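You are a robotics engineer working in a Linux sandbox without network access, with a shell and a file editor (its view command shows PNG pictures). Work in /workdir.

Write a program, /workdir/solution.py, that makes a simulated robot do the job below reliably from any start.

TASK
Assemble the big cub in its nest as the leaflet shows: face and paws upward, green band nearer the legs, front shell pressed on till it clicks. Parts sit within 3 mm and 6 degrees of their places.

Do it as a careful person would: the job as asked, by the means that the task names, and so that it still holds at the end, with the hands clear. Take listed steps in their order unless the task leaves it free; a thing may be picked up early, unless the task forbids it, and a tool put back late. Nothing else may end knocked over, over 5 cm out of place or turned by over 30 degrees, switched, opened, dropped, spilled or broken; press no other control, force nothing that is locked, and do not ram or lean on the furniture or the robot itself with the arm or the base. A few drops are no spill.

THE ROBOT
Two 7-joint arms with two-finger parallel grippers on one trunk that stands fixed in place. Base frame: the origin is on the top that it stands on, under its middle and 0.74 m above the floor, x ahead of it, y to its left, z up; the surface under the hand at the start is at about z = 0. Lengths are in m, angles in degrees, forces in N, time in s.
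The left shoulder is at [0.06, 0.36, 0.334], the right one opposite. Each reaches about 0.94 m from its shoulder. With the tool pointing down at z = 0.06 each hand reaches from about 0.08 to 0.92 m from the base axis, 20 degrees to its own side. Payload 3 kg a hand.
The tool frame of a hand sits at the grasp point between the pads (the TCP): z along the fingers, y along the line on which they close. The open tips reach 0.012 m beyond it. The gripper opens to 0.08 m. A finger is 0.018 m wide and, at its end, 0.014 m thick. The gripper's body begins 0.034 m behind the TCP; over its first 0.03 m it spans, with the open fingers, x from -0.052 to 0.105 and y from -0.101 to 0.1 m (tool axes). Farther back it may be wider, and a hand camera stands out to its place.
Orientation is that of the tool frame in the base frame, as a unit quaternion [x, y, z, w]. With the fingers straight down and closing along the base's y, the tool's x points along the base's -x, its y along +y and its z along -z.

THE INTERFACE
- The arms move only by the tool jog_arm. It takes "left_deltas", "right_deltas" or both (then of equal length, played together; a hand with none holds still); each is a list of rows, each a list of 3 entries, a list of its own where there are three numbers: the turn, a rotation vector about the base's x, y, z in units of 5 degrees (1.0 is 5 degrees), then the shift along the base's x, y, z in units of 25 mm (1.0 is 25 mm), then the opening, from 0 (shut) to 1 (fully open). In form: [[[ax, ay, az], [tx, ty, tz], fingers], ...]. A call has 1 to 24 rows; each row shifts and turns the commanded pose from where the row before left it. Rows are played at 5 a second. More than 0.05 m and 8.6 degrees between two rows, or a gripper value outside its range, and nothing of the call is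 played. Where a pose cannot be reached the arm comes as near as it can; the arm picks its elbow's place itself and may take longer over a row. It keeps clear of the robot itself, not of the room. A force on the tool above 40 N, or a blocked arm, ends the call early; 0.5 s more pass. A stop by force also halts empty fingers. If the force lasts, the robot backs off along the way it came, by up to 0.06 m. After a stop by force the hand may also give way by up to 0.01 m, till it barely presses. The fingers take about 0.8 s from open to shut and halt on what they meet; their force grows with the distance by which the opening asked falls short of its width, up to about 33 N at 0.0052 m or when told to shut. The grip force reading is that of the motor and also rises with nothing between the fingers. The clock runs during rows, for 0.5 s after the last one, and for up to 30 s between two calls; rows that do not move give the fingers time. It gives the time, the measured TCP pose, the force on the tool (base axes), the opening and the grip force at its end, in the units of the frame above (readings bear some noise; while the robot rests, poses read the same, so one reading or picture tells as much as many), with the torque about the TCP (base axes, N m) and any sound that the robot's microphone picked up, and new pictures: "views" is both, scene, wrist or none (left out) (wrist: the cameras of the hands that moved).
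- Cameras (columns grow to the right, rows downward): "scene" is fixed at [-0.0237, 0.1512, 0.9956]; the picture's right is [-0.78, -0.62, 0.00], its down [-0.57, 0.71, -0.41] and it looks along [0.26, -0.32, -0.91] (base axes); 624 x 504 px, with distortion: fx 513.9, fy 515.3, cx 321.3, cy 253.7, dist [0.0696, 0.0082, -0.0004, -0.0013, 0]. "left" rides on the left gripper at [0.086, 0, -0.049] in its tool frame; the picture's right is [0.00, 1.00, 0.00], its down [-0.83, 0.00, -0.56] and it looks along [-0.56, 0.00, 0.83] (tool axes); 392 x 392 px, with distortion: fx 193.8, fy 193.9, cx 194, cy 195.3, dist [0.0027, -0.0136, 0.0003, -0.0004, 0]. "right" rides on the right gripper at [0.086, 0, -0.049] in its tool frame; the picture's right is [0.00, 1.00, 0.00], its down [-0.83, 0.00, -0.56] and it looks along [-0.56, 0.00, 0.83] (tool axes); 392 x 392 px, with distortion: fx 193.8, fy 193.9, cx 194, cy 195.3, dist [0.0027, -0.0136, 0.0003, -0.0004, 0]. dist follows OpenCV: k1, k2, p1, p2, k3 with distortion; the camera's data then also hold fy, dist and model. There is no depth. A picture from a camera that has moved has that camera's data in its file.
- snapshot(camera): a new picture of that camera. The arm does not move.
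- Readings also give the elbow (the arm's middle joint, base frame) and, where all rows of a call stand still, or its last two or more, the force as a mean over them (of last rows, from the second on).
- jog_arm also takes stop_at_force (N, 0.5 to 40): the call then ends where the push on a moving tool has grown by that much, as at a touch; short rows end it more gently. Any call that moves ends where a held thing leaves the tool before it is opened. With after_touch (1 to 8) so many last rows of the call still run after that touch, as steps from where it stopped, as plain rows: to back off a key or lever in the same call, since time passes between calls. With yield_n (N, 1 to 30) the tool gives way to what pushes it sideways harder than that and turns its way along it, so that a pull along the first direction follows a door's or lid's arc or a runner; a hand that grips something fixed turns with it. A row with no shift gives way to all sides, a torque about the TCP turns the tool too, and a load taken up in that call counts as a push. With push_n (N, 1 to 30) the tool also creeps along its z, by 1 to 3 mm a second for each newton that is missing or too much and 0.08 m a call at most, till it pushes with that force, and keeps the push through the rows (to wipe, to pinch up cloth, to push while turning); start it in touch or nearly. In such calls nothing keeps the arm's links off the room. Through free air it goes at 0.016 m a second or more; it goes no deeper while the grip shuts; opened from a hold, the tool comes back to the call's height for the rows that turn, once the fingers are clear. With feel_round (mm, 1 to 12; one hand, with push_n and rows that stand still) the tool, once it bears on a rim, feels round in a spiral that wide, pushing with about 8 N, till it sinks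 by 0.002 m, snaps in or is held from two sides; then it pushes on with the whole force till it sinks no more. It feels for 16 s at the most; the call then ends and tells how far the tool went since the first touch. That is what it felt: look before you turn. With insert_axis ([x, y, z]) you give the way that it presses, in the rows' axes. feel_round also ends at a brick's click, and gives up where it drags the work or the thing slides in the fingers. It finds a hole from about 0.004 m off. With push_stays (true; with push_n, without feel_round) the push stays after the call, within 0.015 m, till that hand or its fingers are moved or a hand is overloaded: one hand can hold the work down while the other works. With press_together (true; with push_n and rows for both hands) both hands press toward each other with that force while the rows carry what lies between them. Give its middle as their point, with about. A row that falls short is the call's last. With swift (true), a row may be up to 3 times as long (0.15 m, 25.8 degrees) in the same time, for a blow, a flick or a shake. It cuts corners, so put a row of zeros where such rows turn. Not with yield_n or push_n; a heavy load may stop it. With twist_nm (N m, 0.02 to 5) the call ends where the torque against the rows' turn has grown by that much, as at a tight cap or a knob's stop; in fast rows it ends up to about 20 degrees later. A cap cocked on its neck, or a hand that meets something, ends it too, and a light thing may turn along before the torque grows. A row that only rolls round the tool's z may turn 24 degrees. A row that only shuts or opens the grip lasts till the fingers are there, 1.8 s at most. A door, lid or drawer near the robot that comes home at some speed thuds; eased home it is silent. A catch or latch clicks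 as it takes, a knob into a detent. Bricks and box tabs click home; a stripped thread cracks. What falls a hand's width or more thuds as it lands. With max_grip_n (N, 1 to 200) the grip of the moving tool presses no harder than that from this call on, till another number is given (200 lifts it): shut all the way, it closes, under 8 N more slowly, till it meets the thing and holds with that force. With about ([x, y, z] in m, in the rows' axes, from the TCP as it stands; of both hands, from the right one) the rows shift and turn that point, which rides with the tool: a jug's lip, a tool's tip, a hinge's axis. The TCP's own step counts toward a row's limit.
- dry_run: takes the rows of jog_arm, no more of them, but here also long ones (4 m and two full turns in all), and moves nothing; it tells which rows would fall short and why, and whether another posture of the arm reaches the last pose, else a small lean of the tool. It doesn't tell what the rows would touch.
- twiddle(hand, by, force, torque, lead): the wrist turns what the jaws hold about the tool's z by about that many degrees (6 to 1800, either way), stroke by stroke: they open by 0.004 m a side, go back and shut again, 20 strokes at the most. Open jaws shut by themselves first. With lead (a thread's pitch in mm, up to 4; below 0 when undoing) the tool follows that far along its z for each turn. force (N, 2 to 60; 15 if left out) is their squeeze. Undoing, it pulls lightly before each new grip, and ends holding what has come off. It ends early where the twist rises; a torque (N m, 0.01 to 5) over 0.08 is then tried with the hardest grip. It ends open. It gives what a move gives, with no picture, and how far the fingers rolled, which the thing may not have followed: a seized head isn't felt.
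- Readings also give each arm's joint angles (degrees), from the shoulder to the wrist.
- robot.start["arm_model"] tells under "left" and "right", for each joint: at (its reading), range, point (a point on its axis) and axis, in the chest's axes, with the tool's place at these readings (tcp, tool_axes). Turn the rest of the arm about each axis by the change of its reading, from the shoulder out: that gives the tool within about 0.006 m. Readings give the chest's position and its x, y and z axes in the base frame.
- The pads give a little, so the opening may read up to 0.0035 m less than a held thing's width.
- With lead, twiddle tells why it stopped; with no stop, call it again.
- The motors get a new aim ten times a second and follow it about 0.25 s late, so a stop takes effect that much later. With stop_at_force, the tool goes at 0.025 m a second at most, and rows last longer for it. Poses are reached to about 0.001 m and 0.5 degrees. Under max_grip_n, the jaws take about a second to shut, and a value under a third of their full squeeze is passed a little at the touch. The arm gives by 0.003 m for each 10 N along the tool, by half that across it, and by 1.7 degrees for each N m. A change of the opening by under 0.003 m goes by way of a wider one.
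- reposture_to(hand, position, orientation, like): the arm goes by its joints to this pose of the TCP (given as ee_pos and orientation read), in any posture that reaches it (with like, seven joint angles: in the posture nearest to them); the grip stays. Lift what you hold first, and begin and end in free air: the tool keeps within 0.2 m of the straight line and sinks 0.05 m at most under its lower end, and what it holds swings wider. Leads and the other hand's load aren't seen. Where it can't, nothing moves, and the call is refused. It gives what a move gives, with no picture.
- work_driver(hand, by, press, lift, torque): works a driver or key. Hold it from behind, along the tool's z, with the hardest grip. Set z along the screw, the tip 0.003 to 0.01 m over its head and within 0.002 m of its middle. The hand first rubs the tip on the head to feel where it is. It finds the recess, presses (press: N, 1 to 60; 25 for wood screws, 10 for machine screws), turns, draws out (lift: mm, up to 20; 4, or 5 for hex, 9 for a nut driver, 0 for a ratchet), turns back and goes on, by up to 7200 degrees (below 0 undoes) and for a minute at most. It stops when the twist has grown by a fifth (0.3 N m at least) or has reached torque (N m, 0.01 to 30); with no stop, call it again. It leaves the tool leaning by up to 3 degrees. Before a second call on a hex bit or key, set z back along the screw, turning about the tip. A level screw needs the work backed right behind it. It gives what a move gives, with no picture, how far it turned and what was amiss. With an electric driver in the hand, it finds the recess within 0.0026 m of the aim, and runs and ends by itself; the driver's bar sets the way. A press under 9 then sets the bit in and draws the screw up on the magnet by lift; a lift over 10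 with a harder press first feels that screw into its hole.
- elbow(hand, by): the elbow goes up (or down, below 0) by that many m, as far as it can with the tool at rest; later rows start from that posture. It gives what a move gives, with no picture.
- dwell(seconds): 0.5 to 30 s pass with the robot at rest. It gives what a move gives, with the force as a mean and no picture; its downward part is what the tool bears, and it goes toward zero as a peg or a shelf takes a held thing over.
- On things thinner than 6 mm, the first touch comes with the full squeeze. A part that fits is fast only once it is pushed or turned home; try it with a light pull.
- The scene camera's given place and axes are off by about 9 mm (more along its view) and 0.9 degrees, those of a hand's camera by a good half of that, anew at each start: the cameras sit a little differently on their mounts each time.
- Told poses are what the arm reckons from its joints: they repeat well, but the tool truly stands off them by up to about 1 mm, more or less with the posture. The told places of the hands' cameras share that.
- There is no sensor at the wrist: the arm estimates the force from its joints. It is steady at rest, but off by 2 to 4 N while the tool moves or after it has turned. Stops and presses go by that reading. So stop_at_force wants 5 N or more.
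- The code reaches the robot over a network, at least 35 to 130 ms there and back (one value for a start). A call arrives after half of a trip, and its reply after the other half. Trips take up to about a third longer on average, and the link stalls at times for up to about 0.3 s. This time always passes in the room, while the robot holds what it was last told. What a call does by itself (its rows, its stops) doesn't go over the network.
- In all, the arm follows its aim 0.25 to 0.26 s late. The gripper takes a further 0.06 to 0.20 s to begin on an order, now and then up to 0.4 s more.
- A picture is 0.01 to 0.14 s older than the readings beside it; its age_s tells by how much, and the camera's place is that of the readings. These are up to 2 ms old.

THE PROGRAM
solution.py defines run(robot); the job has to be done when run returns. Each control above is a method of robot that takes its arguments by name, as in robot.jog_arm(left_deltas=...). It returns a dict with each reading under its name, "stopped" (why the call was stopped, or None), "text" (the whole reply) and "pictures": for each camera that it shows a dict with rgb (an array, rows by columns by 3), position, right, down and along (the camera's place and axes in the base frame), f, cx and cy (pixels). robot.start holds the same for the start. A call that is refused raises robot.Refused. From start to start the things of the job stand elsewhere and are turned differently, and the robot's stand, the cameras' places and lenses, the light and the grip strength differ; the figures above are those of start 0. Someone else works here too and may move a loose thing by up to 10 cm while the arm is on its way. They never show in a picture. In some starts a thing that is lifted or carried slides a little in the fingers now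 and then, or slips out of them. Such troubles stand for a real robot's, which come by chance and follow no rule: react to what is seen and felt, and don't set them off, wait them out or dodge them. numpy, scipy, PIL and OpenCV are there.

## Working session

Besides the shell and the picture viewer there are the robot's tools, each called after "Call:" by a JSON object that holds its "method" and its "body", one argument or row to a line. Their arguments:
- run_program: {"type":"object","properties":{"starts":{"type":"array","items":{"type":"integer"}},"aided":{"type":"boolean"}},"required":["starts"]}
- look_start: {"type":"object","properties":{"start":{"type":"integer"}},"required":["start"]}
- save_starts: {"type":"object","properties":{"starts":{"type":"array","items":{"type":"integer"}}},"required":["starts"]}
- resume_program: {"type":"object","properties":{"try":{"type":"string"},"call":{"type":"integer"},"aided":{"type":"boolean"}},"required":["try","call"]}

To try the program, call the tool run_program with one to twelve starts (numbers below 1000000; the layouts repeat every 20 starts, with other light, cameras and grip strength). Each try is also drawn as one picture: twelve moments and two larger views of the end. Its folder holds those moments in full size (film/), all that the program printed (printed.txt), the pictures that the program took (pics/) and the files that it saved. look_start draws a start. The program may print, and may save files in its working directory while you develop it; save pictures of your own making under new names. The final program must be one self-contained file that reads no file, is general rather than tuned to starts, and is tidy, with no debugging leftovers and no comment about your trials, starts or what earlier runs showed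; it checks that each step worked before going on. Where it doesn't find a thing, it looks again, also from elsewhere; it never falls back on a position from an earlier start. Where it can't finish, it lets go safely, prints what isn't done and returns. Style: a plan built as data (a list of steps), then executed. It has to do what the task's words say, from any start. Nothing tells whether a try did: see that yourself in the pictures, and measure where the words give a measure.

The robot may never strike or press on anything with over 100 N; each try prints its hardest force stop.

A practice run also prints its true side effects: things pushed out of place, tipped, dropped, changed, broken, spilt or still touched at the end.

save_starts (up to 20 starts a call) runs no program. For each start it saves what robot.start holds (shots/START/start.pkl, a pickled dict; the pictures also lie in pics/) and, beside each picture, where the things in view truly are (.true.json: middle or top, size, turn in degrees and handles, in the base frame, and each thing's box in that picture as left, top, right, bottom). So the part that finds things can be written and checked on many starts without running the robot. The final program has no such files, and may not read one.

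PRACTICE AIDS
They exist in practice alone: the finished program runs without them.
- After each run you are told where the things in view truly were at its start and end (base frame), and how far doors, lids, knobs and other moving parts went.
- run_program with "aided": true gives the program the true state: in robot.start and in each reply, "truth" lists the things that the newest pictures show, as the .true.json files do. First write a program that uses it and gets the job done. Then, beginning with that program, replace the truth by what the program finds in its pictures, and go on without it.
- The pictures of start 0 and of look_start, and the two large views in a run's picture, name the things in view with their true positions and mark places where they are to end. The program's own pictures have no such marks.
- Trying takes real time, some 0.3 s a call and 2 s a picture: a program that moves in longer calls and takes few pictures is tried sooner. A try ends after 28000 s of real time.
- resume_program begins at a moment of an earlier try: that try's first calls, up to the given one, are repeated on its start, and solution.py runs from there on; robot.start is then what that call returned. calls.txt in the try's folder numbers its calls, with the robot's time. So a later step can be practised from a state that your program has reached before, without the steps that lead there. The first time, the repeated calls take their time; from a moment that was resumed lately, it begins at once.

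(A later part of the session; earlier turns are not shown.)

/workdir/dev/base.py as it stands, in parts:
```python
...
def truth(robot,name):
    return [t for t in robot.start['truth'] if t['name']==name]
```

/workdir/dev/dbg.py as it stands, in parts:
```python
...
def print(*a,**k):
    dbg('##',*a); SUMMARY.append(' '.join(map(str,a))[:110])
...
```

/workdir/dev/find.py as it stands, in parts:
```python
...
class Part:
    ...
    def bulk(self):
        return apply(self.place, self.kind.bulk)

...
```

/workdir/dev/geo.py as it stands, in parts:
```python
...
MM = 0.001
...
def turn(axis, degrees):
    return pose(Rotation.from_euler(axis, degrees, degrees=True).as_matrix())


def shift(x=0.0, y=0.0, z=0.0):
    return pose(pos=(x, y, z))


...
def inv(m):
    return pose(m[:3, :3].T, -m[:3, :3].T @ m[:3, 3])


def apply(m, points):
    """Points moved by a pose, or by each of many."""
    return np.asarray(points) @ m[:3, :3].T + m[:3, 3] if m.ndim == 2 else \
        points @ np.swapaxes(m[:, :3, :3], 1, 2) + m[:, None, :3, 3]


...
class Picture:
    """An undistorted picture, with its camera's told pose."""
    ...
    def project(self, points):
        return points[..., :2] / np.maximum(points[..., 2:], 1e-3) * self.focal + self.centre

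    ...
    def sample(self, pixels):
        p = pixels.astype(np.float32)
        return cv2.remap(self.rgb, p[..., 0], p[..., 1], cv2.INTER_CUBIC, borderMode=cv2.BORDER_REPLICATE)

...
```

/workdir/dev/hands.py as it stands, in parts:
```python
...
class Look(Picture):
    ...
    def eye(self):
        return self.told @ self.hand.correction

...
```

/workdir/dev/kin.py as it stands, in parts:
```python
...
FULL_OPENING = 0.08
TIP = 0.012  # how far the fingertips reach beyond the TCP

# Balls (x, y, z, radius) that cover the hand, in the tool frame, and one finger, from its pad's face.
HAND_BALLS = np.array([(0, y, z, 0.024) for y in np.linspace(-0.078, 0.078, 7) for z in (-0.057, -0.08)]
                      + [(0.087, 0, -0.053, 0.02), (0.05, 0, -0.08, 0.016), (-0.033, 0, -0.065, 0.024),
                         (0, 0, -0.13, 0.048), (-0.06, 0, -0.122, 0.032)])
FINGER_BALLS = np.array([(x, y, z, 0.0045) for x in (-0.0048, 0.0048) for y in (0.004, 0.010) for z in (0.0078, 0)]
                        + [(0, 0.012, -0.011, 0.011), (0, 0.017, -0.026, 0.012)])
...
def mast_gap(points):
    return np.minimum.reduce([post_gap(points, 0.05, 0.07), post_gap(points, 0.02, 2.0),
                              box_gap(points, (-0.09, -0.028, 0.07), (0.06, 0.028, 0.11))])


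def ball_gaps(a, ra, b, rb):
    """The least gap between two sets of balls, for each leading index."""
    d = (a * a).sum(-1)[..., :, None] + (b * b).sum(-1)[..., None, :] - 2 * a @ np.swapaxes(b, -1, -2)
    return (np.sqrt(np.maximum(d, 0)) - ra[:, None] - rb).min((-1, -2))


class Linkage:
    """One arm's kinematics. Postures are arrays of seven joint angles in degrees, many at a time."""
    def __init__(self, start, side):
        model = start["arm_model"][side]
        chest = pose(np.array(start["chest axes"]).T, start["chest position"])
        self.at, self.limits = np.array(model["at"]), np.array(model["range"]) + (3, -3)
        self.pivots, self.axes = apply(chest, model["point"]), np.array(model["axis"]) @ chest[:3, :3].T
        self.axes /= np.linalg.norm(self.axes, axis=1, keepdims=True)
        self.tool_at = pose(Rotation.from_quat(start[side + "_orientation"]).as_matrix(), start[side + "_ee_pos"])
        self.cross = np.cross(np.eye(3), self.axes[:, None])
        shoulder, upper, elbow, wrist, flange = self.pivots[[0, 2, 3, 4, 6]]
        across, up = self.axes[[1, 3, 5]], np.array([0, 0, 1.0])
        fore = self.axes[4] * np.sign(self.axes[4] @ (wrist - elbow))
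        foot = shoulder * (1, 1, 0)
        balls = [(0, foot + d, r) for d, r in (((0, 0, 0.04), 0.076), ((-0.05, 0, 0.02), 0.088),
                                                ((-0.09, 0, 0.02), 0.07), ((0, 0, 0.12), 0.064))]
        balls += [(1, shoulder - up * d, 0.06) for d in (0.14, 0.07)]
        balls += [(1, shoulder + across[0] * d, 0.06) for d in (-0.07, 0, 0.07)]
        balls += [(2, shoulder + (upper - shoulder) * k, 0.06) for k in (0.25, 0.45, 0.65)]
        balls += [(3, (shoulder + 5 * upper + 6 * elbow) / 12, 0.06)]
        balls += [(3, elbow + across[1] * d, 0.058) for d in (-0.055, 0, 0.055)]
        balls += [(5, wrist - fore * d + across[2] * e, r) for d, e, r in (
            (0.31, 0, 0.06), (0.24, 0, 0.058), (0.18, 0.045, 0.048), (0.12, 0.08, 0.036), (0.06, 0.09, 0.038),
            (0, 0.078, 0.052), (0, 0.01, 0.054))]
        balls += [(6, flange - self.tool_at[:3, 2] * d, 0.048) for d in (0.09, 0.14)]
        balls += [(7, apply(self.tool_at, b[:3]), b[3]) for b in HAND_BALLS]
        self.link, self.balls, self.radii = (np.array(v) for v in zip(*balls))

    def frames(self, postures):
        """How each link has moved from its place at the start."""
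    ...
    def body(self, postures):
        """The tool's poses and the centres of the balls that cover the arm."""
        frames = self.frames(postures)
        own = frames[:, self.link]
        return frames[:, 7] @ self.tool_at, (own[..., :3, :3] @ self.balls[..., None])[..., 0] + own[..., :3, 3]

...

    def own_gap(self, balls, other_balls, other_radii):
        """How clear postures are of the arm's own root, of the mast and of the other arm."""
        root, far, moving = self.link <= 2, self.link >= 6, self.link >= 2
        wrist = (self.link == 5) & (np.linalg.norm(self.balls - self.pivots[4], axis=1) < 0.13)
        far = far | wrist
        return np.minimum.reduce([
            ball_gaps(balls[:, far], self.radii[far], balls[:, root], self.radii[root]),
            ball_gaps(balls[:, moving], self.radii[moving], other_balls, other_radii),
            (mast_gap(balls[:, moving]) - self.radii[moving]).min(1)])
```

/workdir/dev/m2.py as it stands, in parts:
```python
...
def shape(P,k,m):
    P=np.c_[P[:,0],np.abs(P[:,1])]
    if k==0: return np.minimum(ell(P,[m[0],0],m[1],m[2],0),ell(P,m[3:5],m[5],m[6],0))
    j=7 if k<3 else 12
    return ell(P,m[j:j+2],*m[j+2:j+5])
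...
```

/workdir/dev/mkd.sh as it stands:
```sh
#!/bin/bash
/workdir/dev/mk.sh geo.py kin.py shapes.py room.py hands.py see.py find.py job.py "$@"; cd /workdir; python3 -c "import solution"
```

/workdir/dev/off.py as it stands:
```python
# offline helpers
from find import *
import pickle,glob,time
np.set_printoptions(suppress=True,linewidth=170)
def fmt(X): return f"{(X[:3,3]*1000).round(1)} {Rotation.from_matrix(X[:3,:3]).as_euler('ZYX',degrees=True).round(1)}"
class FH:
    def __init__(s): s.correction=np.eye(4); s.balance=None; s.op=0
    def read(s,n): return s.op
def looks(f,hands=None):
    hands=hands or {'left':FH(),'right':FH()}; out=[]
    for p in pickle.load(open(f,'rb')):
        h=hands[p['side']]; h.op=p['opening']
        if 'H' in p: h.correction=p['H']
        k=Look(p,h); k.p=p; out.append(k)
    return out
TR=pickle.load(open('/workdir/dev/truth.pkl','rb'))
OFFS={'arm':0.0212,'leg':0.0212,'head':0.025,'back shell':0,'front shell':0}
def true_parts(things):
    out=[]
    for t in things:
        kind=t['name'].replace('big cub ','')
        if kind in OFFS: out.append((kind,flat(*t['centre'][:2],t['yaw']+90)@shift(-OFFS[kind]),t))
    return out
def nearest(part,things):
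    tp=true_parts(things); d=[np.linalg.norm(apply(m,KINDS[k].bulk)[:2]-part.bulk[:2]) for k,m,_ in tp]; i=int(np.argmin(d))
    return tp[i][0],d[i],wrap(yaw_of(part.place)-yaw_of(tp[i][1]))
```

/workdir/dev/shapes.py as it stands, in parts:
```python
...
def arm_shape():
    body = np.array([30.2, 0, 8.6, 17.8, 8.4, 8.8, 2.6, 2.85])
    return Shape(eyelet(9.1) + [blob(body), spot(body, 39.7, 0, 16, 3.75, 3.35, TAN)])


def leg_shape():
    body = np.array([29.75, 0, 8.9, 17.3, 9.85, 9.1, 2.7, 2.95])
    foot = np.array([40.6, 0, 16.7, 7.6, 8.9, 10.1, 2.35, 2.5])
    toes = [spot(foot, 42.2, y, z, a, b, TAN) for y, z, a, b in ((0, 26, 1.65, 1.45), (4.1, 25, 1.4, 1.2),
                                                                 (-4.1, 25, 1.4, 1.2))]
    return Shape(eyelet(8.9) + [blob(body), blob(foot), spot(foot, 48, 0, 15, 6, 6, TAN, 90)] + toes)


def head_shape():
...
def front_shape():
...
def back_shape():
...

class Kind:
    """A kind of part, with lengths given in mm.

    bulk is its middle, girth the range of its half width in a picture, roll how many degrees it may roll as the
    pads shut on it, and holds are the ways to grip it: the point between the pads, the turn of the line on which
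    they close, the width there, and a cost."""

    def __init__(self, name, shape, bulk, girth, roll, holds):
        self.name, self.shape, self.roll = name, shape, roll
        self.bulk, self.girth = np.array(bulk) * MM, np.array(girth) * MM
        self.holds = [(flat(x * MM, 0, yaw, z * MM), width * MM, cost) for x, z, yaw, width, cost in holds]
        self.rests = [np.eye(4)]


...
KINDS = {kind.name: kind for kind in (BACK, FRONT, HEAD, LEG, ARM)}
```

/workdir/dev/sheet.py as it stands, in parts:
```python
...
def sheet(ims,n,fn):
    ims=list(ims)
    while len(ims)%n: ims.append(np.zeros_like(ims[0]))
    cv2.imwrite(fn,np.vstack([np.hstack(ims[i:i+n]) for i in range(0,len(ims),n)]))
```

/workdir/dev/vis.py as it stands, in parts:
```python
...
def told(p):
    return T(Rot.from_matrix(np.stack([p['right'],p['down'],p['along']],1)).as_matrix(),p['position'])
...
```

View /workdir/start0/pics/000_scene.png

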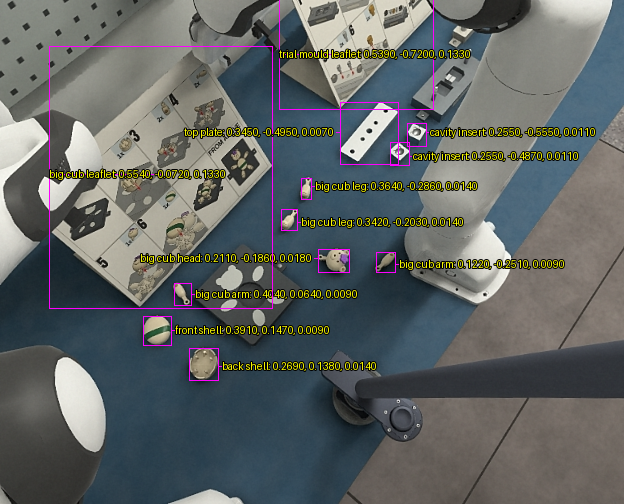

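```bash
cd /workdir; cat dev/e14.py dev/view.py dev/show.sh dev/mk.sh dev/t6.py; ls runs; python3 -c "
import pickle
T=pickle.load(open('dev/truth.pkl','rb'))
for t in T[0]: print(t)
"
```

```text
def run(robot):
    global OUT
    OUT=open('out.txt','w')
    j=Job(robot); j.draw_back(); L,R=j.hands['left'],j.hands['right']
    L.park(); R.park(); out=[]
    for yaw in (0,90):
        L.go([flat(0.27,0.13,yaw,0.2)@DOWN]); L.glide(opening=0.04,rest=2)
        eye,target=np.array([0.26,-0.13,0.3]),np.array([0.27,0.13,0.29])
        along=(target-eye)/np.linalg.norm(target-eye); right=np.cross((0,0,1),along); right/=np.linalg.norm(right)
        cam=pose(np.stack([right,np.cross(along,right),along],1),eye)
        if yaw==0:
            aims=np.array([cam@turn('z',r)@inv(MOUNT) for r in (0,180,90,-90)]); R.go(aims); R.glide(rest=2)
        p=robot.snapshot(camera='right')['pictures']['right']; out.append((p,L.tool,L.posture,L.linkage.body(L.posture)[1][0],L.linkage.radii))
    pickle.dump(out,open('hand.pkl','wb'))
# python3 view.py RUN n1 n2 ...  -> /tmp/v.png : crops round the TCP with the outline of the held part as believed
from off import *
import sys
def overlay(k,items,centre,r,size=420,draw=True):
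    view=inv(k.eye); c=apply(view,centre); uv=k.project(c); h=r*k.focal[0]/c[2]; s=size/(2*h)
    M=np.array([[-s,0,size/2+s*uv[0]],[0,-s,size/2+s*uv[1]]])
    im=cv2.warpAffine(np.clip(k.rgb[:,:,::-1],0,255).astype(np.uint8),M,(size,size),flags=cv2.INTER_CUBIC)
    if items and draw:
        its=[(sh,view@m) for sh,m in [*items,*k.fingers]]
        for i in range(len(items)):
            try: e=Drawing(k,its,k.window(apply(its[i][1],its[i][0].points),8),3).outline([i],1.5)
            except Exception as ex: continue
            for p,a,b in zip(k.project(e['place']),e['inner'],e['outer']):
                q=M@np.r_[p,1]; cv2.circle(im,(int(round(q[0])),int(round(q[1]))),1,(0,0,255) if TRUST[a,b]>0 else (255,0,0),-1)
    return im
def items_of(k):
    p=k.p; it=[]
    if p['held']: it.append((KINDS[p['held'][0]].shape,k.tool@inv(p['held'][1])))
    for n,m in p['fitted'].items(): it.append((KINDS[n.split()[-1] if n.split()[-1] in KINDS else n].shape,m))
    it+=[(KINDS[n].shape,m) for n,m in p['loose']]
    return it
def getlook(run,n,L=None):
    L=L or pickle.load(open(f'/workdir/runs/{run}/log.pkl','rb')); p=L[n]
    h=FH(); h.op=p['opening']; h.correction=p['H']
    first=[q for q in L if q['side']==p['side']][0]; h.op=first['opening']; Look(first,h); h.op=p['opening']
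    k=Look(p,h); k.p=p; return k
if __name__=='__main__':
    from sheet import sheet
    run=sys.argv[1]; L=pickle.load(open(f'/workdir/runs/{run}/log.pkl','rb')); ims=[]
    for a in sys.argv[2:]:
        raw=a.endswith('r'); wide=a.endswith('w'); n=int(a.rstrip('rw')); k=getlook(run,n,L)
        im=overlay(k,items_of(k),apply(k.tool,(0,0,0.012)),0.12 if wide else 0.055,draw=not (raw or wide))
        cv2.putText(im,f"{n} {k.p['tag']}",(4,14),0,0.45,(0,255,255),1); ims.append(im)
    sheet(ims,min(len(ims),3),'/tmp/v.png')
#!/bin/bash
# show.sh RUN from to [all]
f=/workdir/runs/$1/out.txt
if [ "$4" = all ]; then awk -v a=$2 -v b=$3 '$1>=a && $1<=b' $f | sed 's/  */ /g' | cut -c1-${5:-170}
else awk -v a=$2 -v b=$3 '$1>=a && $1<=b' $f | grep -v "^ *[0-9.]* c[0-9]*  *\(rep\|jog\) " | sed 's/  */ /g' | cut -c1-${5:-170}; fi
#!/bin/bash
# concatenate modules into solution.py
cd /workdir/dev; cat "$@" | grep -v -E '^from (geo|kin|shapes|see0|see|room|job|hands|find) import' > ../solution.py
from off import *
import re
rows=[]
for f in sorted(glob.glob('../runs/01[6-9]*/out.txt')+glob.glob('../runs/02*/out.txt')):
    n=int(f.split('start')[1].split('/')[0])%20; st=pickle.load(open(f'../shots/{n}/start.pkl','rb'))
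    K={s:Linkage(st,s) for s in('left','right')}
    for l in open(f):
        m=re.search(r'rep (\w) .*\[([-\d ]+)\]\s*$',l); r=re.search(r'REFUSED (\w+) (\[.*?\]) (\[.*?\])',l)
        if m: side={'l':'left','r':'right'}[m[1]]; q=np.array(m[2].split(),float); ok=1
        elif r: side=r[1]; q=np.array(eval(r[3]),float); ok=0
        else: continue
        k=K[side]; o=K['left' if side=='right' else 'right']; T,b=k.body(q); ob=o.body([0,-57,0,139,0,97,0])[1][0]
        g=[]
        for sel in (k.link==5,k.link==6,k.link==7):
            g+=[(mast_gap(b[:,sel])-k.radii[sel]).min(),ball_gaps(b[:,sel],k.radii[sel],ob[o.link==0],o.radii[o.link==0])[0],ball_gaps(b[:,sel],k.radii[sel],ob[o.link>0],o.radii[o.link>0])[0],ball_gaps(b[:,sel],k.radii[sel],b[:,k.link<=1],k.radii[k.link<=1])[0]]
        rows.append((ok,n,side,q,np.array(g)*1000,T[0]))
print('   l5: mast obase oarm own | l6 | hand')
for ok,n,s,q,g,T in rows:
    if not ok or np.delete(g,3).min()<50: print(ok,n,s[0],q.astype(int),g.round().astype(int),(T[:3,3]*1000).round())
002_start0
003_start6
004_start6
005_start15
006_start6
007_start6
008_start6
009_start6
010_start6
011_start6
012_start6
013_start6
014_start0
014_start1
014_start2
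014_start3
014_start4
014_start5
014_start6
014_start7
014_start8
014_start9
015_start10
015_start11
015_start12
015_start13
015_start15
015_start16
015_start17
015_start18
016_start10
017_start0
017_start1
017_start2
017_start3
017_start4
017_start5
018_start11
018_start5
018_start6
018_start7
018_start8
018_start9
019_start8
020_start9
{'name': 'back shell', 'centre': [0.269, 0.138, 0.014], 'size': [0.05, 0.058, 0.027], 'yaw': -148.0, 'tilt': 0, 'foot_top_z': [0.0, 0.027]}
{'name': 'big cub arm', 'centre': [0.404, 0.064, 0.009], 'size': [0.017, 0.053, 0.018], 'yaw': -106.0, 'tilt': 3, 'foot_top_z': [-0.001, 0.018], 'box': [148, -17, 165, 21]}
{'name': 'big cub arm', 'centre': [0.122, -0.251, 0.009], 'size': [0.017, 0.053, 0.018], 'yaw': 173.0, 'tilt': 3, 'foot_top_z': [-0.001, 0.018]}
{'name': 'big cub leg', 'centre': [0.342, -0.203, 0.014], 'size': [0.02, 0.054, 0.027], 'yaw': 7.0, 'tilt': 0, 'foot_top_z': [0.0, 0.027]}
{'name': 'big cub leg', 'centre': [0.364, -0.286, 0.014], 'size': [0.02, 0.054, 0.027], 'yaw': 27.0, 'tilt': 0, 'foot_top_z': [0.0, 0.027]}
{'name': 'big cub head', 'centre': [0.211, -0.186, 0.018], 'size': [0.051, 0.063, 0.035], 'yaw': 117.0, 'tilt': 0, 'foot_top_z': [0.0, 0.035]}
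{'name': 'front shell', 'centre': [0.391, 0.147, 0.009], 'size': [0.05, 0.058, 0.017], 'yaw': -118.0, 'tilt': 0, 'foot_top_z': [0.0, 0.017], 'box': [210, -17, 256, 9]}
{'name': 'big cub leaflet', 'centre': [0.554, -0.072, 0.133], 'size': [0.42, 0.193, 0.265], 'yaw': -88.0, 'tilt': 0, 'foot_top_z': [0.0, 0.265], 'box': [-15, 43, 254, 338]}
{'name': 'top plate', 'centre': [0.345, -0.495, 0.007], 'size': [0.17, 0.052, 0.014], 'yaw': -87.0, 'tilt': 0, 'foot_top_z': [0.0, 0.014]}
{'name': 'trial mould leaflet', 'centre': [0.539, -0.72, 0.133], 'size': [0.42, 0.193, 0.265], 'yaw': -90.0, 'tilt': 0, 'foot_top_z': [0.0, 0.265]}
{'name': 'cavity insert', 'centre': [0.255, -0.487, 0.011], 'size': [0.034, 0.034, 0.022], 'yaw': -96.0, 'tilt': 0, 'foot_top_z': [0.0, 0.022]}
{'name': 'cavity insert', 'centre': [0.255, -0.555, 0.011], 'size': [0.034, 0.034, 0.022], 'yaw': -82.0, 'tilt': 0, 'foot_top_z': [0.0, 0.022]}
```

```bash
cd /workdir/dev; cat off.py sheet.py; cat > t8.py <<'E'
from off import *
from sheet import sheet
out=pickle.load(open('../runs/020_start9/hand.pkl','rb'))
ims=[]
for p,tool,q,balls,radii in out:
    P=Picture(p); s=2.0
    im=cv2.resize(np.clip(P.rgb[:,:,::-1],0,255).astype(np.uint8),None,fx=s,fy=s,interpolation=cv2.INTER_CUBIC)
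    raw=im.copy()
    fingers=np.concatenate([FINGER_BALLS*(1,side,1,1)+(0,side*0.02,0,0) for side in (1,-1)])
    B=np.r_[np.c_[balls,radii][-len(HAND_BALLS)-2:],np.c_[apply(tool,fingers[:,:3]),fingers[:,3]]]
    for b in B:
        c=apply(inv(P.told),b[:3]); uv=P.project(c)*s+0.5
        cv2.circle(im,(int(uv[0]),int(uv[1])),int(b[3]*P.focal[0]*s/c[2]),(0,0,255),1)
    ims.append(im)
sheet(ims,2,'/tmp/v.png')
E
python3 t8.py
```

```text
# offline helpers
from find import *
import pickle,glob,time
np.set_printoptions(suppress=True,linewidth=170)
def fmt(X): return f"{(X[:3,3]*1000).round(1)} {Rotation.from_matrix(X[:3,:3]).as_euler('ZYX',degrees=True).round(1)}"
class FH:
    def __init__(s): s.correction=np.eye(4); s.balance=None; s.op=0
    def read(s,n): return s.op
def looks(f,hands=None):
    hands=hands or {'left':FH(),'right':FH()}; out=[]
    for p in pickle.load(open(f,'rb')):
        h=hands[p['side']]; h.op=p['opening']
        if 'H' in p: h.correction=p['H']
        k=Look(p,h); k.p=p; out.append(k)
    return out
TR=pickle.load(open('/workdir/dev/truth.pkl','rb'))
OFFS={'arm':0.0212,'leg':0.0212,'head':0.025,'back shell':0,'front shell':0}
def true_parts(things):
    out=[]
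    for t in things:
        kind=t['name'].replace('big cub ','')
        if kind in OFFS: out.append((kind,flat(*t['centre'][:2],t['yaw']+90)@shift(-OFFS[kind]),t))
    return out
def nearest(part,things):
    tp=true_parts(things); d=[np.linalg.norm(apply(m,KINDS[k].bulk)[:2]-part.bulk[:2]) for k,m,_ in tp]; i=int(np.argmin(d))
    return tp[i][0],d[i],wrap(yaw_of(part.place)-yaw_of(tp[i][1]))
import pickle,cv2,numpy as np
def proj(p,X):
    X=np.atleast_2d(X)-p['position']
    c=np.stack([X@p['right'],X@p['down'],X@p['along']],-1)
    return np.stack([p['cx']+p['f']*c[:,0]/c[:,2],p['cy']+p['fy']*c[:,1]/c[:,2]],-1),c[:,2]
def crop(p,X,r,size=390):
    (uv,),(z,)=proj(p,X); h=r*p['f']/z
    s=size/(2*h)
    M=np.array([[-s,0,size/2+s*uv[0]],[0,-s,size/2+s*uv[1]]])
    return cv2.warpAffine(p['rgb'][:,:,::-1].copy(),M,(size,size),flags=cv2.INTER_CUBIC)
def sheet(ims,n,fn):
    ims=list(ims)
    while len(ims)%n: ims.append(np.zeros_like(ims[0]))
    cv2.imwrite(fn,np.vstack([np.hstack(ims[i:i+n]) for i in range(0,len(ims),n)]))
```

View /tmp/v.png

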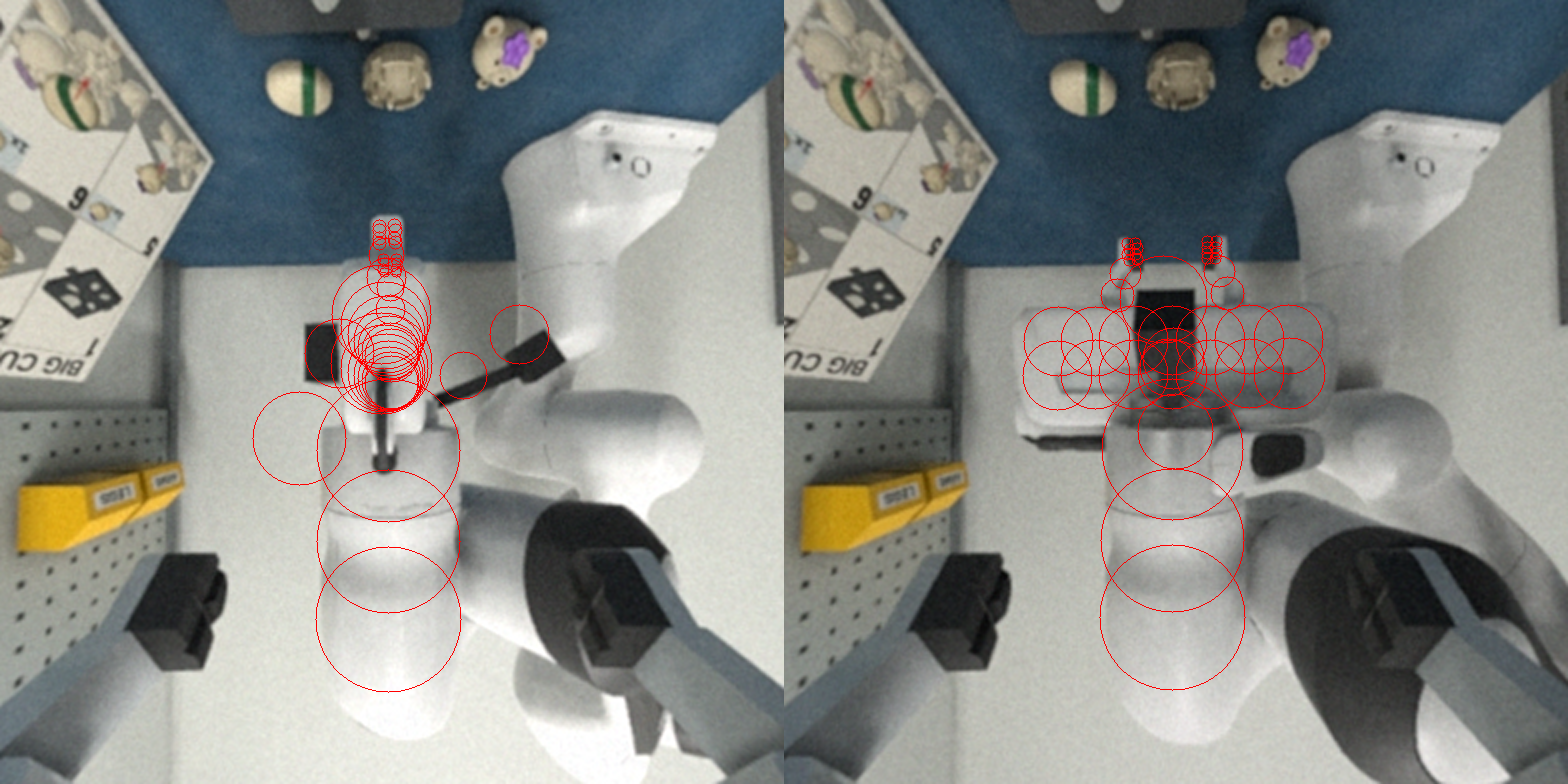

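```bash
cd /workdir/dev; cat > t8.py <<'E'
from off import *
from sheet import sheet
out=pickle.load(open('../runs/020_start9/hand.pkl','rb'))
ims=[]
for k,(p,tool,q,balls,radii) in enumerate(out):
    P=Picture(p)
    u,v=np.meshgrid(np.arange(-130,130,1/3),np.arange(-220,30,1/3))
    pts=np.dstack([u,0*u,v] if k==0 else [0*u,u,v])*MM
    im=P.sample(P.project(apply(inv(P.told)@tool,pts)))
    im=np.clip(im[:,:,::-1],0,255).astype(np.uint8).copy()
    for x in range(-120,130,20):
        cv2.line(im,((x+130)*3,0),((x+130)*3,750),(0,200,0),1); cv2.putText(im,str(x),((x+130)*3+2,12),0,0.4,(0,0,255),1)
    for z in range(-200,30,20):
        cv2.line(im,(0,(z+220)*3),(780,(z+220)*3),(0,200,0),1); cv2.putText(im,str(z),(2,(z+220)*3-2),0,0.4,(0,0,255),1)
    ims.append(im); print(apply(inv(tool),P.told[:3,3]))
sheet(ims,2,'/tmp/v.png')
E
python3 t8.py
```

```text
[ 0.01049928 -0.25969964 -0.0995396 ]
[ 0.2596  0.0107 -0.1008]
```

View /tmp/v.png

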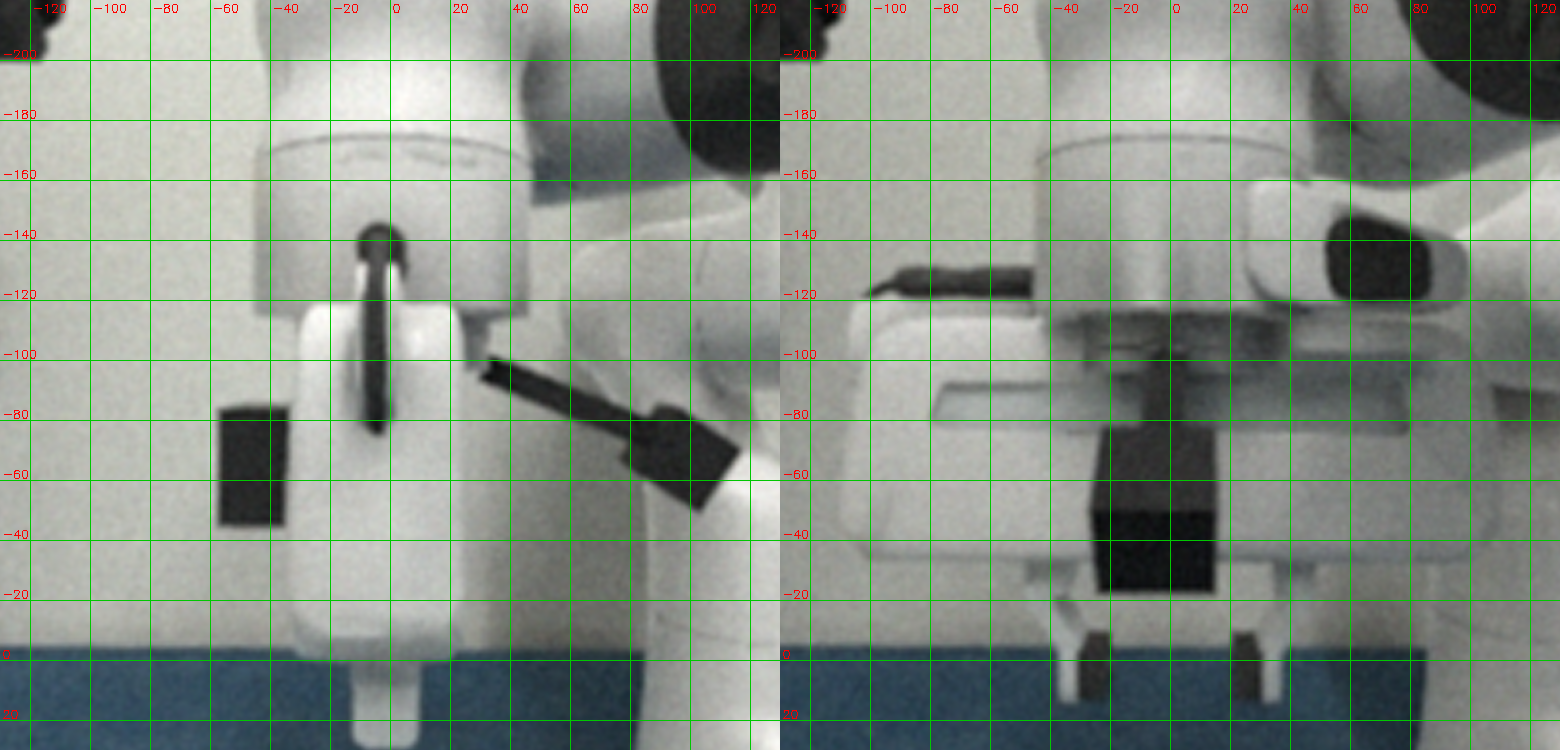

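```bash
cd /workdir/dev; python3 - <<'E'
import re
s=open('kin.py').read()
old=s[s.index("HAND_BALLS = "):s.index("FINGER_BALLS = ")]
new='''HAND_BALLS = np.array([(0, y, z, 0.024) for y in np.linspace(-0.079, 0.079, 7) for z in (-0.057, -0.08)]
                      + [(0.092, 0, -0.069, 0.023), (0.055, 0, -0.087, 0.016), (-0.034, 0, -0.066, 0.025),
                         (0, 0, -0.13, 0.048), (0, 0.065, -0.135, 0.033)])
'''
open('kin.py','w').write(s.replace(old,new))
E
cat > t9.py <<'E'
from off import *
from scipy.spatial import ConvexHull
from scipy.optimize import minimize
coms={'leg':(30.5,0,10.8),'arm':(28,0,8.7),'head':(33,0,15),'back shell':(0,0,9),'front shell':(0,0,7.5)}
rng=np.random.default_rng(0)
for n,k in KINDS.items():
    P=k.shape.points*1000-coms[n]; P=P[ConvexHull(P).vertices]
    # sphere of up directions; steepest descent on a grid
    N=6000; i=np.arange(N)+.5; z=1-2*i/N; ph=i*np.pi*(1+5**.5); U=np.c_[np.sqrt(1-z*z)*np.cos(ph),np.sqrt(1-z*z)*np.sin(ph),z]
    h=-(P@U.T).min(0); nb=cKDTree(U).query(U,40)[1]; nxt=nb[np.arange(N),h[nb].argmin(1)]
    e=np.arange(N)
    for _ in range(300): e=nxt[e]
    for u,c in collections.Counter(e).most_common(8):
        v=U[u]; print(n,v.round(2),'tilt',round(np.degrees(np.arccos(v[2]))),'roll',round(np.degrees(np.arctan2(v[1],v[2]))),'pitch',round(np.degrees(-np.arcsin(v[0]))),'h',h[u].round(1),'share',round(c/N,2))
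E
python3 t9.py; grep -h -B3 -A3 "left the tool" ../runs/01[78]*/out.txt | sed 's/  */ /g' | cut -c1-170; grep -h TILTED ../runs/01[78]*/out.txt | awk '{$1="";$2="";print}' | sort | uniq -c
```

```text
back shell [ 0.01 -0.02  1.  ] tilt 1 roll -1 pitch 0 h 9.4 share 0.71
back shell [-0.01  0.01 -1.  ] tilt 179 roll 179 pitch 1 h 18.3 share 0.29
front shell [-0.01  0.01 -1.  ] tilt 179 roll 179 pitch 1 h 9.8 share 0.64
front shell [ 0.01 -0.02  1.  ] tilt 1 roll -1 pitch 0 h 8.0 share 0.36
head [ 0.05 -0.04  1.  ] tilt 3 roll -2 pitch -3 h 17.2 share 0.49
head [ 0.12 -0.5  -0.86] tilt 149 roll -149 pitch -7 h 18.9 share 0.17
head [ 0.09  0.52 -0.85] tilt 148 roll 149 pitch -5 h 18.8 share 0.12
head [ 0.52  0.33 -0.79] tilt 142 roll 157 pitch -31 h 18.8 share 0.1
head [ 0.52 -0.34 -0.78] tilt 142 roll -157 pitch -31 h 18.8 share 0.06
head [ 0.36 -0.45 -0.82] tilt 145 roll -151 pitch -21 h 18.9 share 0.05
head [ 0.24  0.49 -0.84] tilt 147 roll 150 pitch -14 h 18.9 share 0.01
leg [-0.01  1.   -0.09] tilt 95 roll 95 pitch 1 h 9.8 share 0.35
leg [ 0.   -0.99 -0.12] tilt 97 roll -97 pitch 0 h 9.8 share 0.32
leg [ 0.01 -0.02  1.  ] tilt 1 roll -1 pitch 0 h 11.0 share 0.19
leg [ 0.26 -0.52 -0.81] tilt 144 roll -147 pitch -15 h 12.4 share 0.06
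leg [ 0.3   0.03 -0.95] tilt 162 roll 178 pitch -18 h 12.6 share 0.04
leg [ 0.29  0.28 -0.92] tilt 157 roll 163 pitch -17 h 12.7 share 0.02
leg [-0.97 -0.12  0.18] tilt 79 roll -34 pitch 77 h 16.9 share 0.01
arm [0.03 1.   0.02] tilt 89 roll 89 pitch -2 h 8.4 share 0.29
arm [ 0.01 -1.    0.01] tilt 89 roll -89 pitch -1 h 8.4 share 0.29
arm [ 0.02  0.03 -1.  ] tilt 178 roll 178 pitch -1 h 8.7 share 0.21
arm [ 0.01 -0.02  1.  ] tilt 1 roll -1 pitch 0 h 8.9 share 0.21
 140.1 c91 truth [([0.342, -0.204, 0.048], 7.0, 0)]
 140.1 c91 fit gauge leg [ 344.3 -224.7 34.1] [97.1 0.1 -0.5] moved [ 0.2 -0. -0.5] [-0.1 0.2 -0.8] m 0.90 seen 162
 140.1 c91 grasp [29.5 -0.1 15.2] [ 0.1 -0.1 0.8] part [ 344.3 -224.7 34.1] [97.1 0.1 -0.5]
 142.2 c92 rep r deliver [ 333.2 -143.7 71.6] [110.6 -0.2 0.1] F [0.3 0.9 1. ] op 0.0005 [ 39 5 0 164 2 11 -73] stopped (right hand): the held thing left the tool; the co
 142.2 c92 ## the right arm left its route: stopped (right hand): the held thing left the tool; the commanded pose is now the measured one
 143.8 c93 jog r recover [ 333.2 -143.7 71.6] [110.6 -0.2 0.1] F [0. 1.1 0.8] op 0.0005 
 145.3 c94 jog r release [ 333.2 -143.7 71.6] [110.6 -0.2 0.1] F [0.1 1. 0.8] op 0.0294 
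 146.9 c95 jog r release [ 333.1 -143.9 106.3] [110.6 -0.2 0.1] F [-0.5 -0.2 -0.4] op 0.0294 
--
 156.7 c106 truth [([0.336, -0.111, 0.049], -135.0, 2)]
 156.7 c106 fit gauge leg [320.8 -96.1 35.2] [-45.2 0.9 -1.4] moved [ 0.1 -0.1 1.2] [-0.1 0.5 -1.3] m 0.90 seen 174
 156.7 c106 grasp [30. -0.2 14.7] [ 0.3 -0.5 1.6] part [320.8 -96.1 35.2] [-45.2 0.9 -1.4]
 159.2 c107 rep l deliver [299.7 -83.4 71.8] [-86.5 -0.2 -0. ] F [ 1.5 0.7 -1. ] op 0.0 [ 61 21 1 136 0 23 -25] stopped (left hand): the held thing left the tool; the com
 159.2 c107 ## the left arm left its route: stopped (left hand): the held thing left the tool; the commanded pose is now the measured one
 160.8 c108 jog l recover [299.7 -83.4 71.7] [-86.5 -0.2 -0. ] F [ 1.7 0.9 -1.2] op 0.0 
 162.4 c109 jog l release [299.7 -83.4 71.7] [-86.5 -0.2 -0. ] F [ 1.8 0.4 -1.3] op 0.03 
 163.9 c110 jog l release [300.1 -83.4 107.5] [-86.5 -0.2 -0. ] F [ 0.5 -0.6 -1.3] op 0.03 
--
 225.1 c145 truth [([0.376, -0.179, 0.048], -129.0, 0)]
 225.1 c145 fit gauge leg [ 358.2 -164.9 34.6] [-38.8 0.2 0.2] moved [ 1.1 -0.1 -0.4] [ 0.1 -0.4 -0.1] m 0.83 seen 170
 225.1 c145 grasp [29.4 0. 15.1] [0.1 0.3 0.1] part [ 358.2 -164.9 34.6] [-38.8 0.2 0.2]
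 227.7 c146 rep r deliver [317.3 -52.3 73.9] [53.7 0.1 0.1] F [ 1.1 -2.8 -3. ] op 0.0 [ 34 10 14 155 -9 15 3] stopped (right hand): the held thing left the tool; the comm
 227.7 c146 ## the right arm left its route: stopped (right hand): the held thing left the tool; the commanded pose is now the measured one
 229.3 c147 jog r recover [317.4 -52.4 73.8] [53.6 0.1 0.1] F [ 1.1 -2.8 -2.7] op 0.0 
 230.8 c148 jog r release [317.4 -52.4 73.8] [53.6 0.1 0.1] F [ 1.1 -3. -2.9] op 0.03 
 232.4 c149 jog r release [317.2 -52.1 107.9] [53.5 0.1 0.1] F [-0.1 -0.2 -5.2] op 0.03 
--
 174.5 c102 truth [([0.39, -0.187, 0.048], 130.0, 0)]
 174.5 c102 fit gauge leg [ 406.5 -173.7 34.6] [-139.8 -0.1 0.3] moved [ 0.1 -0. -0.3] [-0.1 -0.4 -0. ] m 0.79 seen 175
 174.5 c102 grasp [30.1 0.1 15.1] [ 0. 0.2 -0.5] part [ 406.5 -173.7 34.6] [-139.8 -0.1 0.3]
 177.9 c103 rep r deliver [354.2 -40.1 73.6] [-175. 0.1 0.1] F [ 1. 1.9 -1.6] op 0.0 [ 43 13 4 149 -3 18 -135] stopped (right hand): the held thing left the tool; the com
 177.9 c103 ## the right arm left its route: stopped (right hand): the held thing left the tool; the commanded pose is now the measured one
 179.5 c104 jog r recover [354.2 -40.1 73.6] [-175. 0.1 0.1] F [ 0.2 2. -1.3] op 0.0 
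 181.2 c105 jog r release [354.2 -40.1 73.6] [-175. 0.1 0.1] F [ 0.1 2.9 -1.6] op 0.0299 
 182.8 c106 jog r release [354.2 -40.4 108.2] [-175. 0.1 0.1] F [-0.2 2.7 -1.4] op 0.0299 
      6   TILTED big cub leg [0.257, -0.041, 0.038] 120.0 23
      3   TILTED big cub leg [0.257, -0.041, 0.038] 120.0 24
      9   TILTED big cub leg [0.284, -0.082, 0.008] -27.0 99
     53   TILTED big cub leg [0.285, -0.081, 0.008] -24.0 99
     13   TILTED big cub leg [0.285, -0.081, 0.008] -25.0 99
      1   TILTED big cub leg [0.31, -0.166, 0.008] -138.0 99
     15   TILTED big cub leg [0.31, -0.166, 0.008] -139.0 99
      4   TILTED big cub leg [0.31, -0.166, 0.008] -141.0 99
     15   TILTED big cub leg [0.31, -0.166, 0.008] -142.0 99
      1   TILTED big cub leg [0.31, -0.167, 0.008] -143.0 99
     13   TILTED big cub leg [0.399, -0.076, 0.008] -68.0 99
```

```bash
cd /workdir/dev; cp job.py job_v2.py; python3 - <<'E'
s=open('shapes.py').read()
s=s[:s.index("class Kind:")]+'''ALONG, ACROSS, THROUGH = np.eye(3)


class Kind:
    """A kind of part, with lengths given in mm.

    bulk is its middle, girth the range of its half width in a picture, roll how many degrees it may roll as the
    pads shut on it, and rise how far over its middle the TCP stays. holds are the ways to grip it: where along it,
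    the line on which the pads close, the width there, and a cost. falls are the roll and pitch with which it may
    come to lie if it is not upright."""

    def __init__(self, name, shape, bulk, girth, roll, rise, holds, falls):
        self.name, self.shape, self.roll, self.rise = name, shape, roll, rise * MM
        self.bulk, self.girth = np.array(bulk) * MM, np.array(girth) * MM
        self.holds = [(np.array([x, 0, bulk[2]]) * MM, line, width * MM, cost) for x, line, width, cost in holds]
        turns = [turn("y", pitch) @ turn("x", roll) for roll, pitch in falls]
        self.rests = [np.eye(4)] + [shift(z=-apply(m, shape.points)[:, 2].min()) @ m for m in turns]


BACK = Kind("back shell", back_shape(), (0, 0, 12), (14, 40), 0.5, 11.5,
            [(-2, ACROSS, 49.8, 0), (0, ALONG, 57.7, 60)], [(180, 0)])
FRONT = Kind("front shell", front_shape(), (0, 0, 8), (14, 40), 1, 5.5,
             [(-3, ACROSS, 49.7, 0), (0, ALONG, 57.7, 60)], [(180, 0)])
HEAD = Kind("head", head_shape(), (33, 0, 14.5), (13, 40), 2, 4.5,
            [(33, ACROSS, 47.2, 0)], [(150, -15), (-150, -15)])
LEG = Kind("leg", leg_shape(), (31, 0, 9.5), (0, 17), 3, 5,
           [(30, ACROSS, 19.7, 0), (36, ACROSS, 19.7, 40), (21.4, ALONG, 53.6, 30), (22.5, THROUGH, 18.2, 0)],
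           [(98, 0), (-98, 0)])
ARM = Kind("arm", arm_shape(), (30, 0, 8.7), (0, 17), 6, 5.8,
           [(30, ACROSS, 16.8, 0), (35, ACROSS, 16.8, 40), (21.3, ALONG, 53.4, 30), (30, THROUGH, 17.6, 0)],
           [(90, 0), (-90, 0), (180, 0)])
KINDS = {kind.name: kind for kind in (BACK, FRONT, HEAD, LEG, ARM)}
'''
open('shapes.py','w').write(s)

s=open('kin.py').read()
s=s.replace('''TIP = 0.012  # how far the fingertips reach beyond the TCP
''','''TIP = 0.012  # how far the fingertips reach beyond the TCP
FOOT_ROOM = 0.044  # the robot lets no wrist or hand come nearer to the foot of an arm
''')
old=s[s.index("    def own_gap"):]
new='''    def own_gap(self, balls, other, other_posture):
        """How clear postures are of the arm's own root, of the mast and of the other arm."""
        root, moving = self.link <= 2, self.link >= 2
        far = (self.link >= 6) | ((self.link == 5) & (np.linalg.norm(self.balls - self.pivots[4], axis=1) < 0.13))
        feet = np.concatenate([self.foot, other.foot])
        return np.minimum.reduce([
            ball_gaps(balls[:, far], self.radii[far], balls[:, root], self.radii[root]),
            ball_gaps(balls[:, far], self.radii[far], feet[:, :3], feet[:, 3] + FOOT_ROOM) + 0.02,
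            ball_gaps(balls[:, moving], self.radii[moving], other.body(other_posture)[1][0], other.radii),
            (mast_gap(balls[:, moving]) - self.radii[moving]).min(1)])
'''
s=s.replace(old,new)
s=s.replace('''        self.link, self.balls, self.radii = (np.array(v) for v in zip(*balls))
''','''        self.link, self.balls, self.radii = (np.array(v) for v in zip(*balls))
        self.foot = np.c_[self.balls, self.radii][self.link == 0]
''')
open('kin.py','w').write(s)
E
python3 t6.py 2>&1 | tail -40
```

```text
1 4 l [  77   27    3  130   -5   26 -159] [ 49 210 130 260 151 133  51 423  97  80  81 396] [ 148. -153.   46.]
1 11 r [ 56  41  20 104 -22  38  72] [119 136  45 292 274 123  63 518 203  59  60 487] [229. 265.  64.]
0 5 r [ 46  30  35 127 -33  32 -76] [ 21 207 106 232 148 131  22 394  76  33  41 363] [124. 177.  78.]
0 5 r [ 50  32  31 126 -33  30 104] [ 22 196 108 238 149 118  22 402  73  28  36 372] [121. 180.  59.]
0 5 r [ 58  30  22 126   2  29  74] [ 45 178  72 259 177 131  58 427  84  39  55 373] [127. 178.  57.]
0 5 r [  56   30   24  126    0   29 -105] [ 45 181  73 257 177 132  56 425  86  37  55 375] [126. 180.  61.]
1 5 r [ 37  38  40 124   1  35  70] [ 94 183  74 251 190 143 100 419  86  48  73 368] [121. 172.  56.]
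1 5 r [  1  74  91 120 -53  72 114] [114 302 152 225 198 244  78 384 129 113  19 318] [117. 176. 222.]
1 5 r [ 23  46  58 124 -29  74  92] [ 65 208  94 231 146 127  47 375  44  91  99 292] [103.  51.  74.]
1 5 r [ 66  10   2 122  50  81  43] [104 332 113 275 230 278 139 435 122 156  35 343] [105. 143. 265.]
1 5 l [ 66  10   2 122  50  81  44] [115 341 173 268 230 278 139 435 122 156  36 343] [ 106. -143.  266.]
1 5 r [ 66  10   2 122  50  81  44] [104 332 113 275 230 278 139 435 121 155  36 343] [105. 143. 265.]
1 5 l [ 66  10   1 122  50  81  44] [119 346 174 268 236 284 142 435 128 160  45 344] [ 114. -142.  265.]
1 5 r [ 66  10   2 122  50  81  44] [104 332 113 275 230 278 139 435 121 155  36 343] [105. 143. 265.]
1 5 l [ 66  10   1 122  50  81  44] [119 346 174 268 236 284 142 435 128 160  45 344] [ 114. -142.  265.]
1 5 r [ 66  10   1 122  50  81  43] [110 336 111 275 236 284 142 435 128 160  44 345] [114. 142. 265.]
1 5 l [ 66  10   1 122  50  81  44] [119 346 174 268 236 284 142 435 128 160  45 344] [ 114. -142.  265.]
1 6 r [ 70  41   1 102  -2  37 101] [107 125  50 298 294 154 110 547 215  58  79 481] [275. 258.  54.]
1 6 l [ 83  24  -5 136   6  20 115] [ 48 242 163 244 146 172  94 392  48  88 108 339] [ 171. -129.   51.]
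1 6 l [ 88  17 -13 144  10  20  46] [ 64 291 202 208 141 227 139 342  37 143 150 310] [194. -81.  72.]
1 7 r [ 70  38   2 106  -2  35 -85] [101 134  44 294 282 153  97 532 202 104 118 470] [259. 252.  65.]
0 8 l [ 65  36  20 128   1  -5 -30] [ 57 181 137 255 124 117  62 389 106  30  50 403] [  95. -244.   56.]
0 8 r [ 40  24  39 158 156 -30  31] [ 59 332 270 156 124 425 333  90 102 401 394  36] [  96. -239.   72.]
0 8 l [ 65  37  20 127  -2  -4 -27] [ 59 176 136 258 126 110  58 394 105  26  49 404] [  89. -246.   51.]
0 8 l [ 64  37  20 128   0  -5 -29] [ 64 183 145 255 127 118  69 389 105  36  60 399] [ 102. -239.   47.]
0 8 r [ 39  24  40 159 155 -30  33] [ 61 336 276 150 127 429 338  85 109 408 399  31] [  96. -246.   73.]
0 8 r [ 40  24  39 158 156 -30  32] [ 59 332 270 156 124 425 333  90 104 402 394  36] [  96. -239.   72.]
1 8 l [  54   28   24  128  -23   28 -192] [101 218 128 252 162 140  46 405  97  34  50 403] [ 153. -172.   68.]
1 8 l [ 80  25   0 129   0  26 -29] [ 44 213 119 262 161 141  46 431  96  89  95 372] [ 153. -171.   70.]
1 8 l [ 79  23   0 133   0  24  79] [ 50 231 140 252 150 159  66 411  85  77  87 350] [ 159. -150.   68.]
1 8 l [  78   25    1  128   -1   26 -101] [ 51 214 118 265 170 145  48 436 103  59  66 378] [ 164. -178.   75.]
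1 8 r [  51  -38   20  167   15   50 -102] [ 46 449 296 124 118 430 281 205 109 335 236 139] [175. -70. 240.]
1 8 r [ 36  28  38 134 -37  28 -77] [ 41 252 160 202 142 174  82 352  85  91 100 326] [162. 134.  70.]
1 8 r [ 38  -4  32 148 -10  41 -76] [ 30 339 196 176 136 302 167 298 124 245 177 243] [221.  30. 176.]
1 8 r [ 43 -37  25 161  18  54 -76] [ 35 445 279 151 130 437 279 228 115 365 249 155] [193. -51. 268.]
1 8 l [  68   12    3  154   -2   15 -182] [108 344 260 195 123 271 187 299  32 204 197 281] [188. -23.  65.]
1 8 r [ 67 -36   1 150   1  66 -37] [ 48 508 324 206 126 478 259 301  81 392 239 211] [191. -32. 350.]
1 8 r [ 66 -15   3 157   1  38 -37] [ 35 388 239 178 131 359 218 284  81 292 210 235] [200.   1. 202.]
1 8 r [ 65   6   3 163  -2  10 -35] [ 49 356 266 152 124 321 236 249  37 285 259 205] [192. -24.  73.]
1 8 r [ 66   0   2 164   0  15 -37] [ 49 364 263 151 127 333 239 247  51 290 254 206] [194. -27.  98.]
```

```bash
cd /workdir/dev; cat >> t6.py <<'E'
print()
for ok,n,s,q,g,T in rows:
    if g[9]<60 or g[11]<60:
        st=pickle.load(open(f'../shots/{n}/start.pkl','rb')); k=Linkage(st,s); o=Linkage(st,'left' if s=='right' else 'right')
        feet=np.r_[k.foot,o.foot]
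        B=np.r_[HAND_BALLS,[(0,0.015,0,0.012),(0,-0.015,0,0.012)]]
        d=(np.linalg.norm(apply(T,B[:,:3])[:,None]-feet[:,:3],axis=2)-B[:,3:]-feet[:,3])*1000
        o=np.argsort(d.min(1))[:3]
        print('X',ok,n,s,[((B[i,:3]*1000).astype(int).tolist(),int(d[i].argmin()%4),int(d[i].min())) for i in o])
E
python3 t6.py | grep ^X
```

```text
X 1 4 right [([0, 79, -57], 3, 58), ([0, 79, -80], 3, 59), ([0, 65, -135], 3, 77)]
X 1 11 right [([0, 79, -57], 3, 58), ([92, 0, -69], 3, 59), ([0, 79, -80], 3, 60)]
X 0 5 right [([0, -79, -57], 3, 32), ([0, -79, -80], 3, 37), ([0, -52, -57], 3, 56)]
X 0 5 right [([0, 79, -57], 3, 28), ([0, 79, -80], 3, 29), ([0, 65, -135], 3, 51)]
X 0 5 right [([0, 79, -57], 3, 39), ([0, 79, -80], 3, 42), ([0, 52, -57], 3, 61)]
X 0 5 right [([0, -79, -57], 3, 37), ([0, -79, -80], 3, 41), ([0, -52, -57], 3, 59)]
X 1 5 right [([0, 79, -57], 3, 48), ([0, 79, -80], 3, 53), ([0, 52, -57], 3, 70)]
X 1 6 right [([92, 0, -69], 3, 57), ([55, 0, -87], 3, 102), ([0, 0, -130], 3, 132)]
X 0 8 left [([-34, 0, -66], 3, 30), ([0, 15, 0], 0, 35), ([0, -15, 0], 0, 35)]
X 0 8 right [([-34, 0, -66], 3, 36), ([0, 15, 0], 0, 42), ([0, -15, 0], 0, 43)]
X 0 8 left [([-34, 0, -66], 3, 25), ([0, 15, 0], 0, 30), ([0, -15, 0], 0, 32)]
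X 0 8 left [([-34, 0, -66], 3, 35), ([0, -15, 0], 0, 40), ([0, 15, 0], 0, 41)]
X 0 8 right [([-34, 0, -66], 3, 30), ([0, 15, 0], 0, 36), ([0, -15, 0], 0, 37)]
X 0 8 right [([-34, 0, -66], 3, 36), ([0, 15, 0], 0, 42), ([0, -15, 0], 0, 43)]
X 1 8 left [([92, 0, -69], 3, 34), ([55, 0, -87], 3, 80), ([0, 0, -130], 3, 112)]
X 1 8 left [([0, 79, -57], 3, 58), ([0, 79, -80], 3, 63), ([0, 52, -57], 3, 78)]
```

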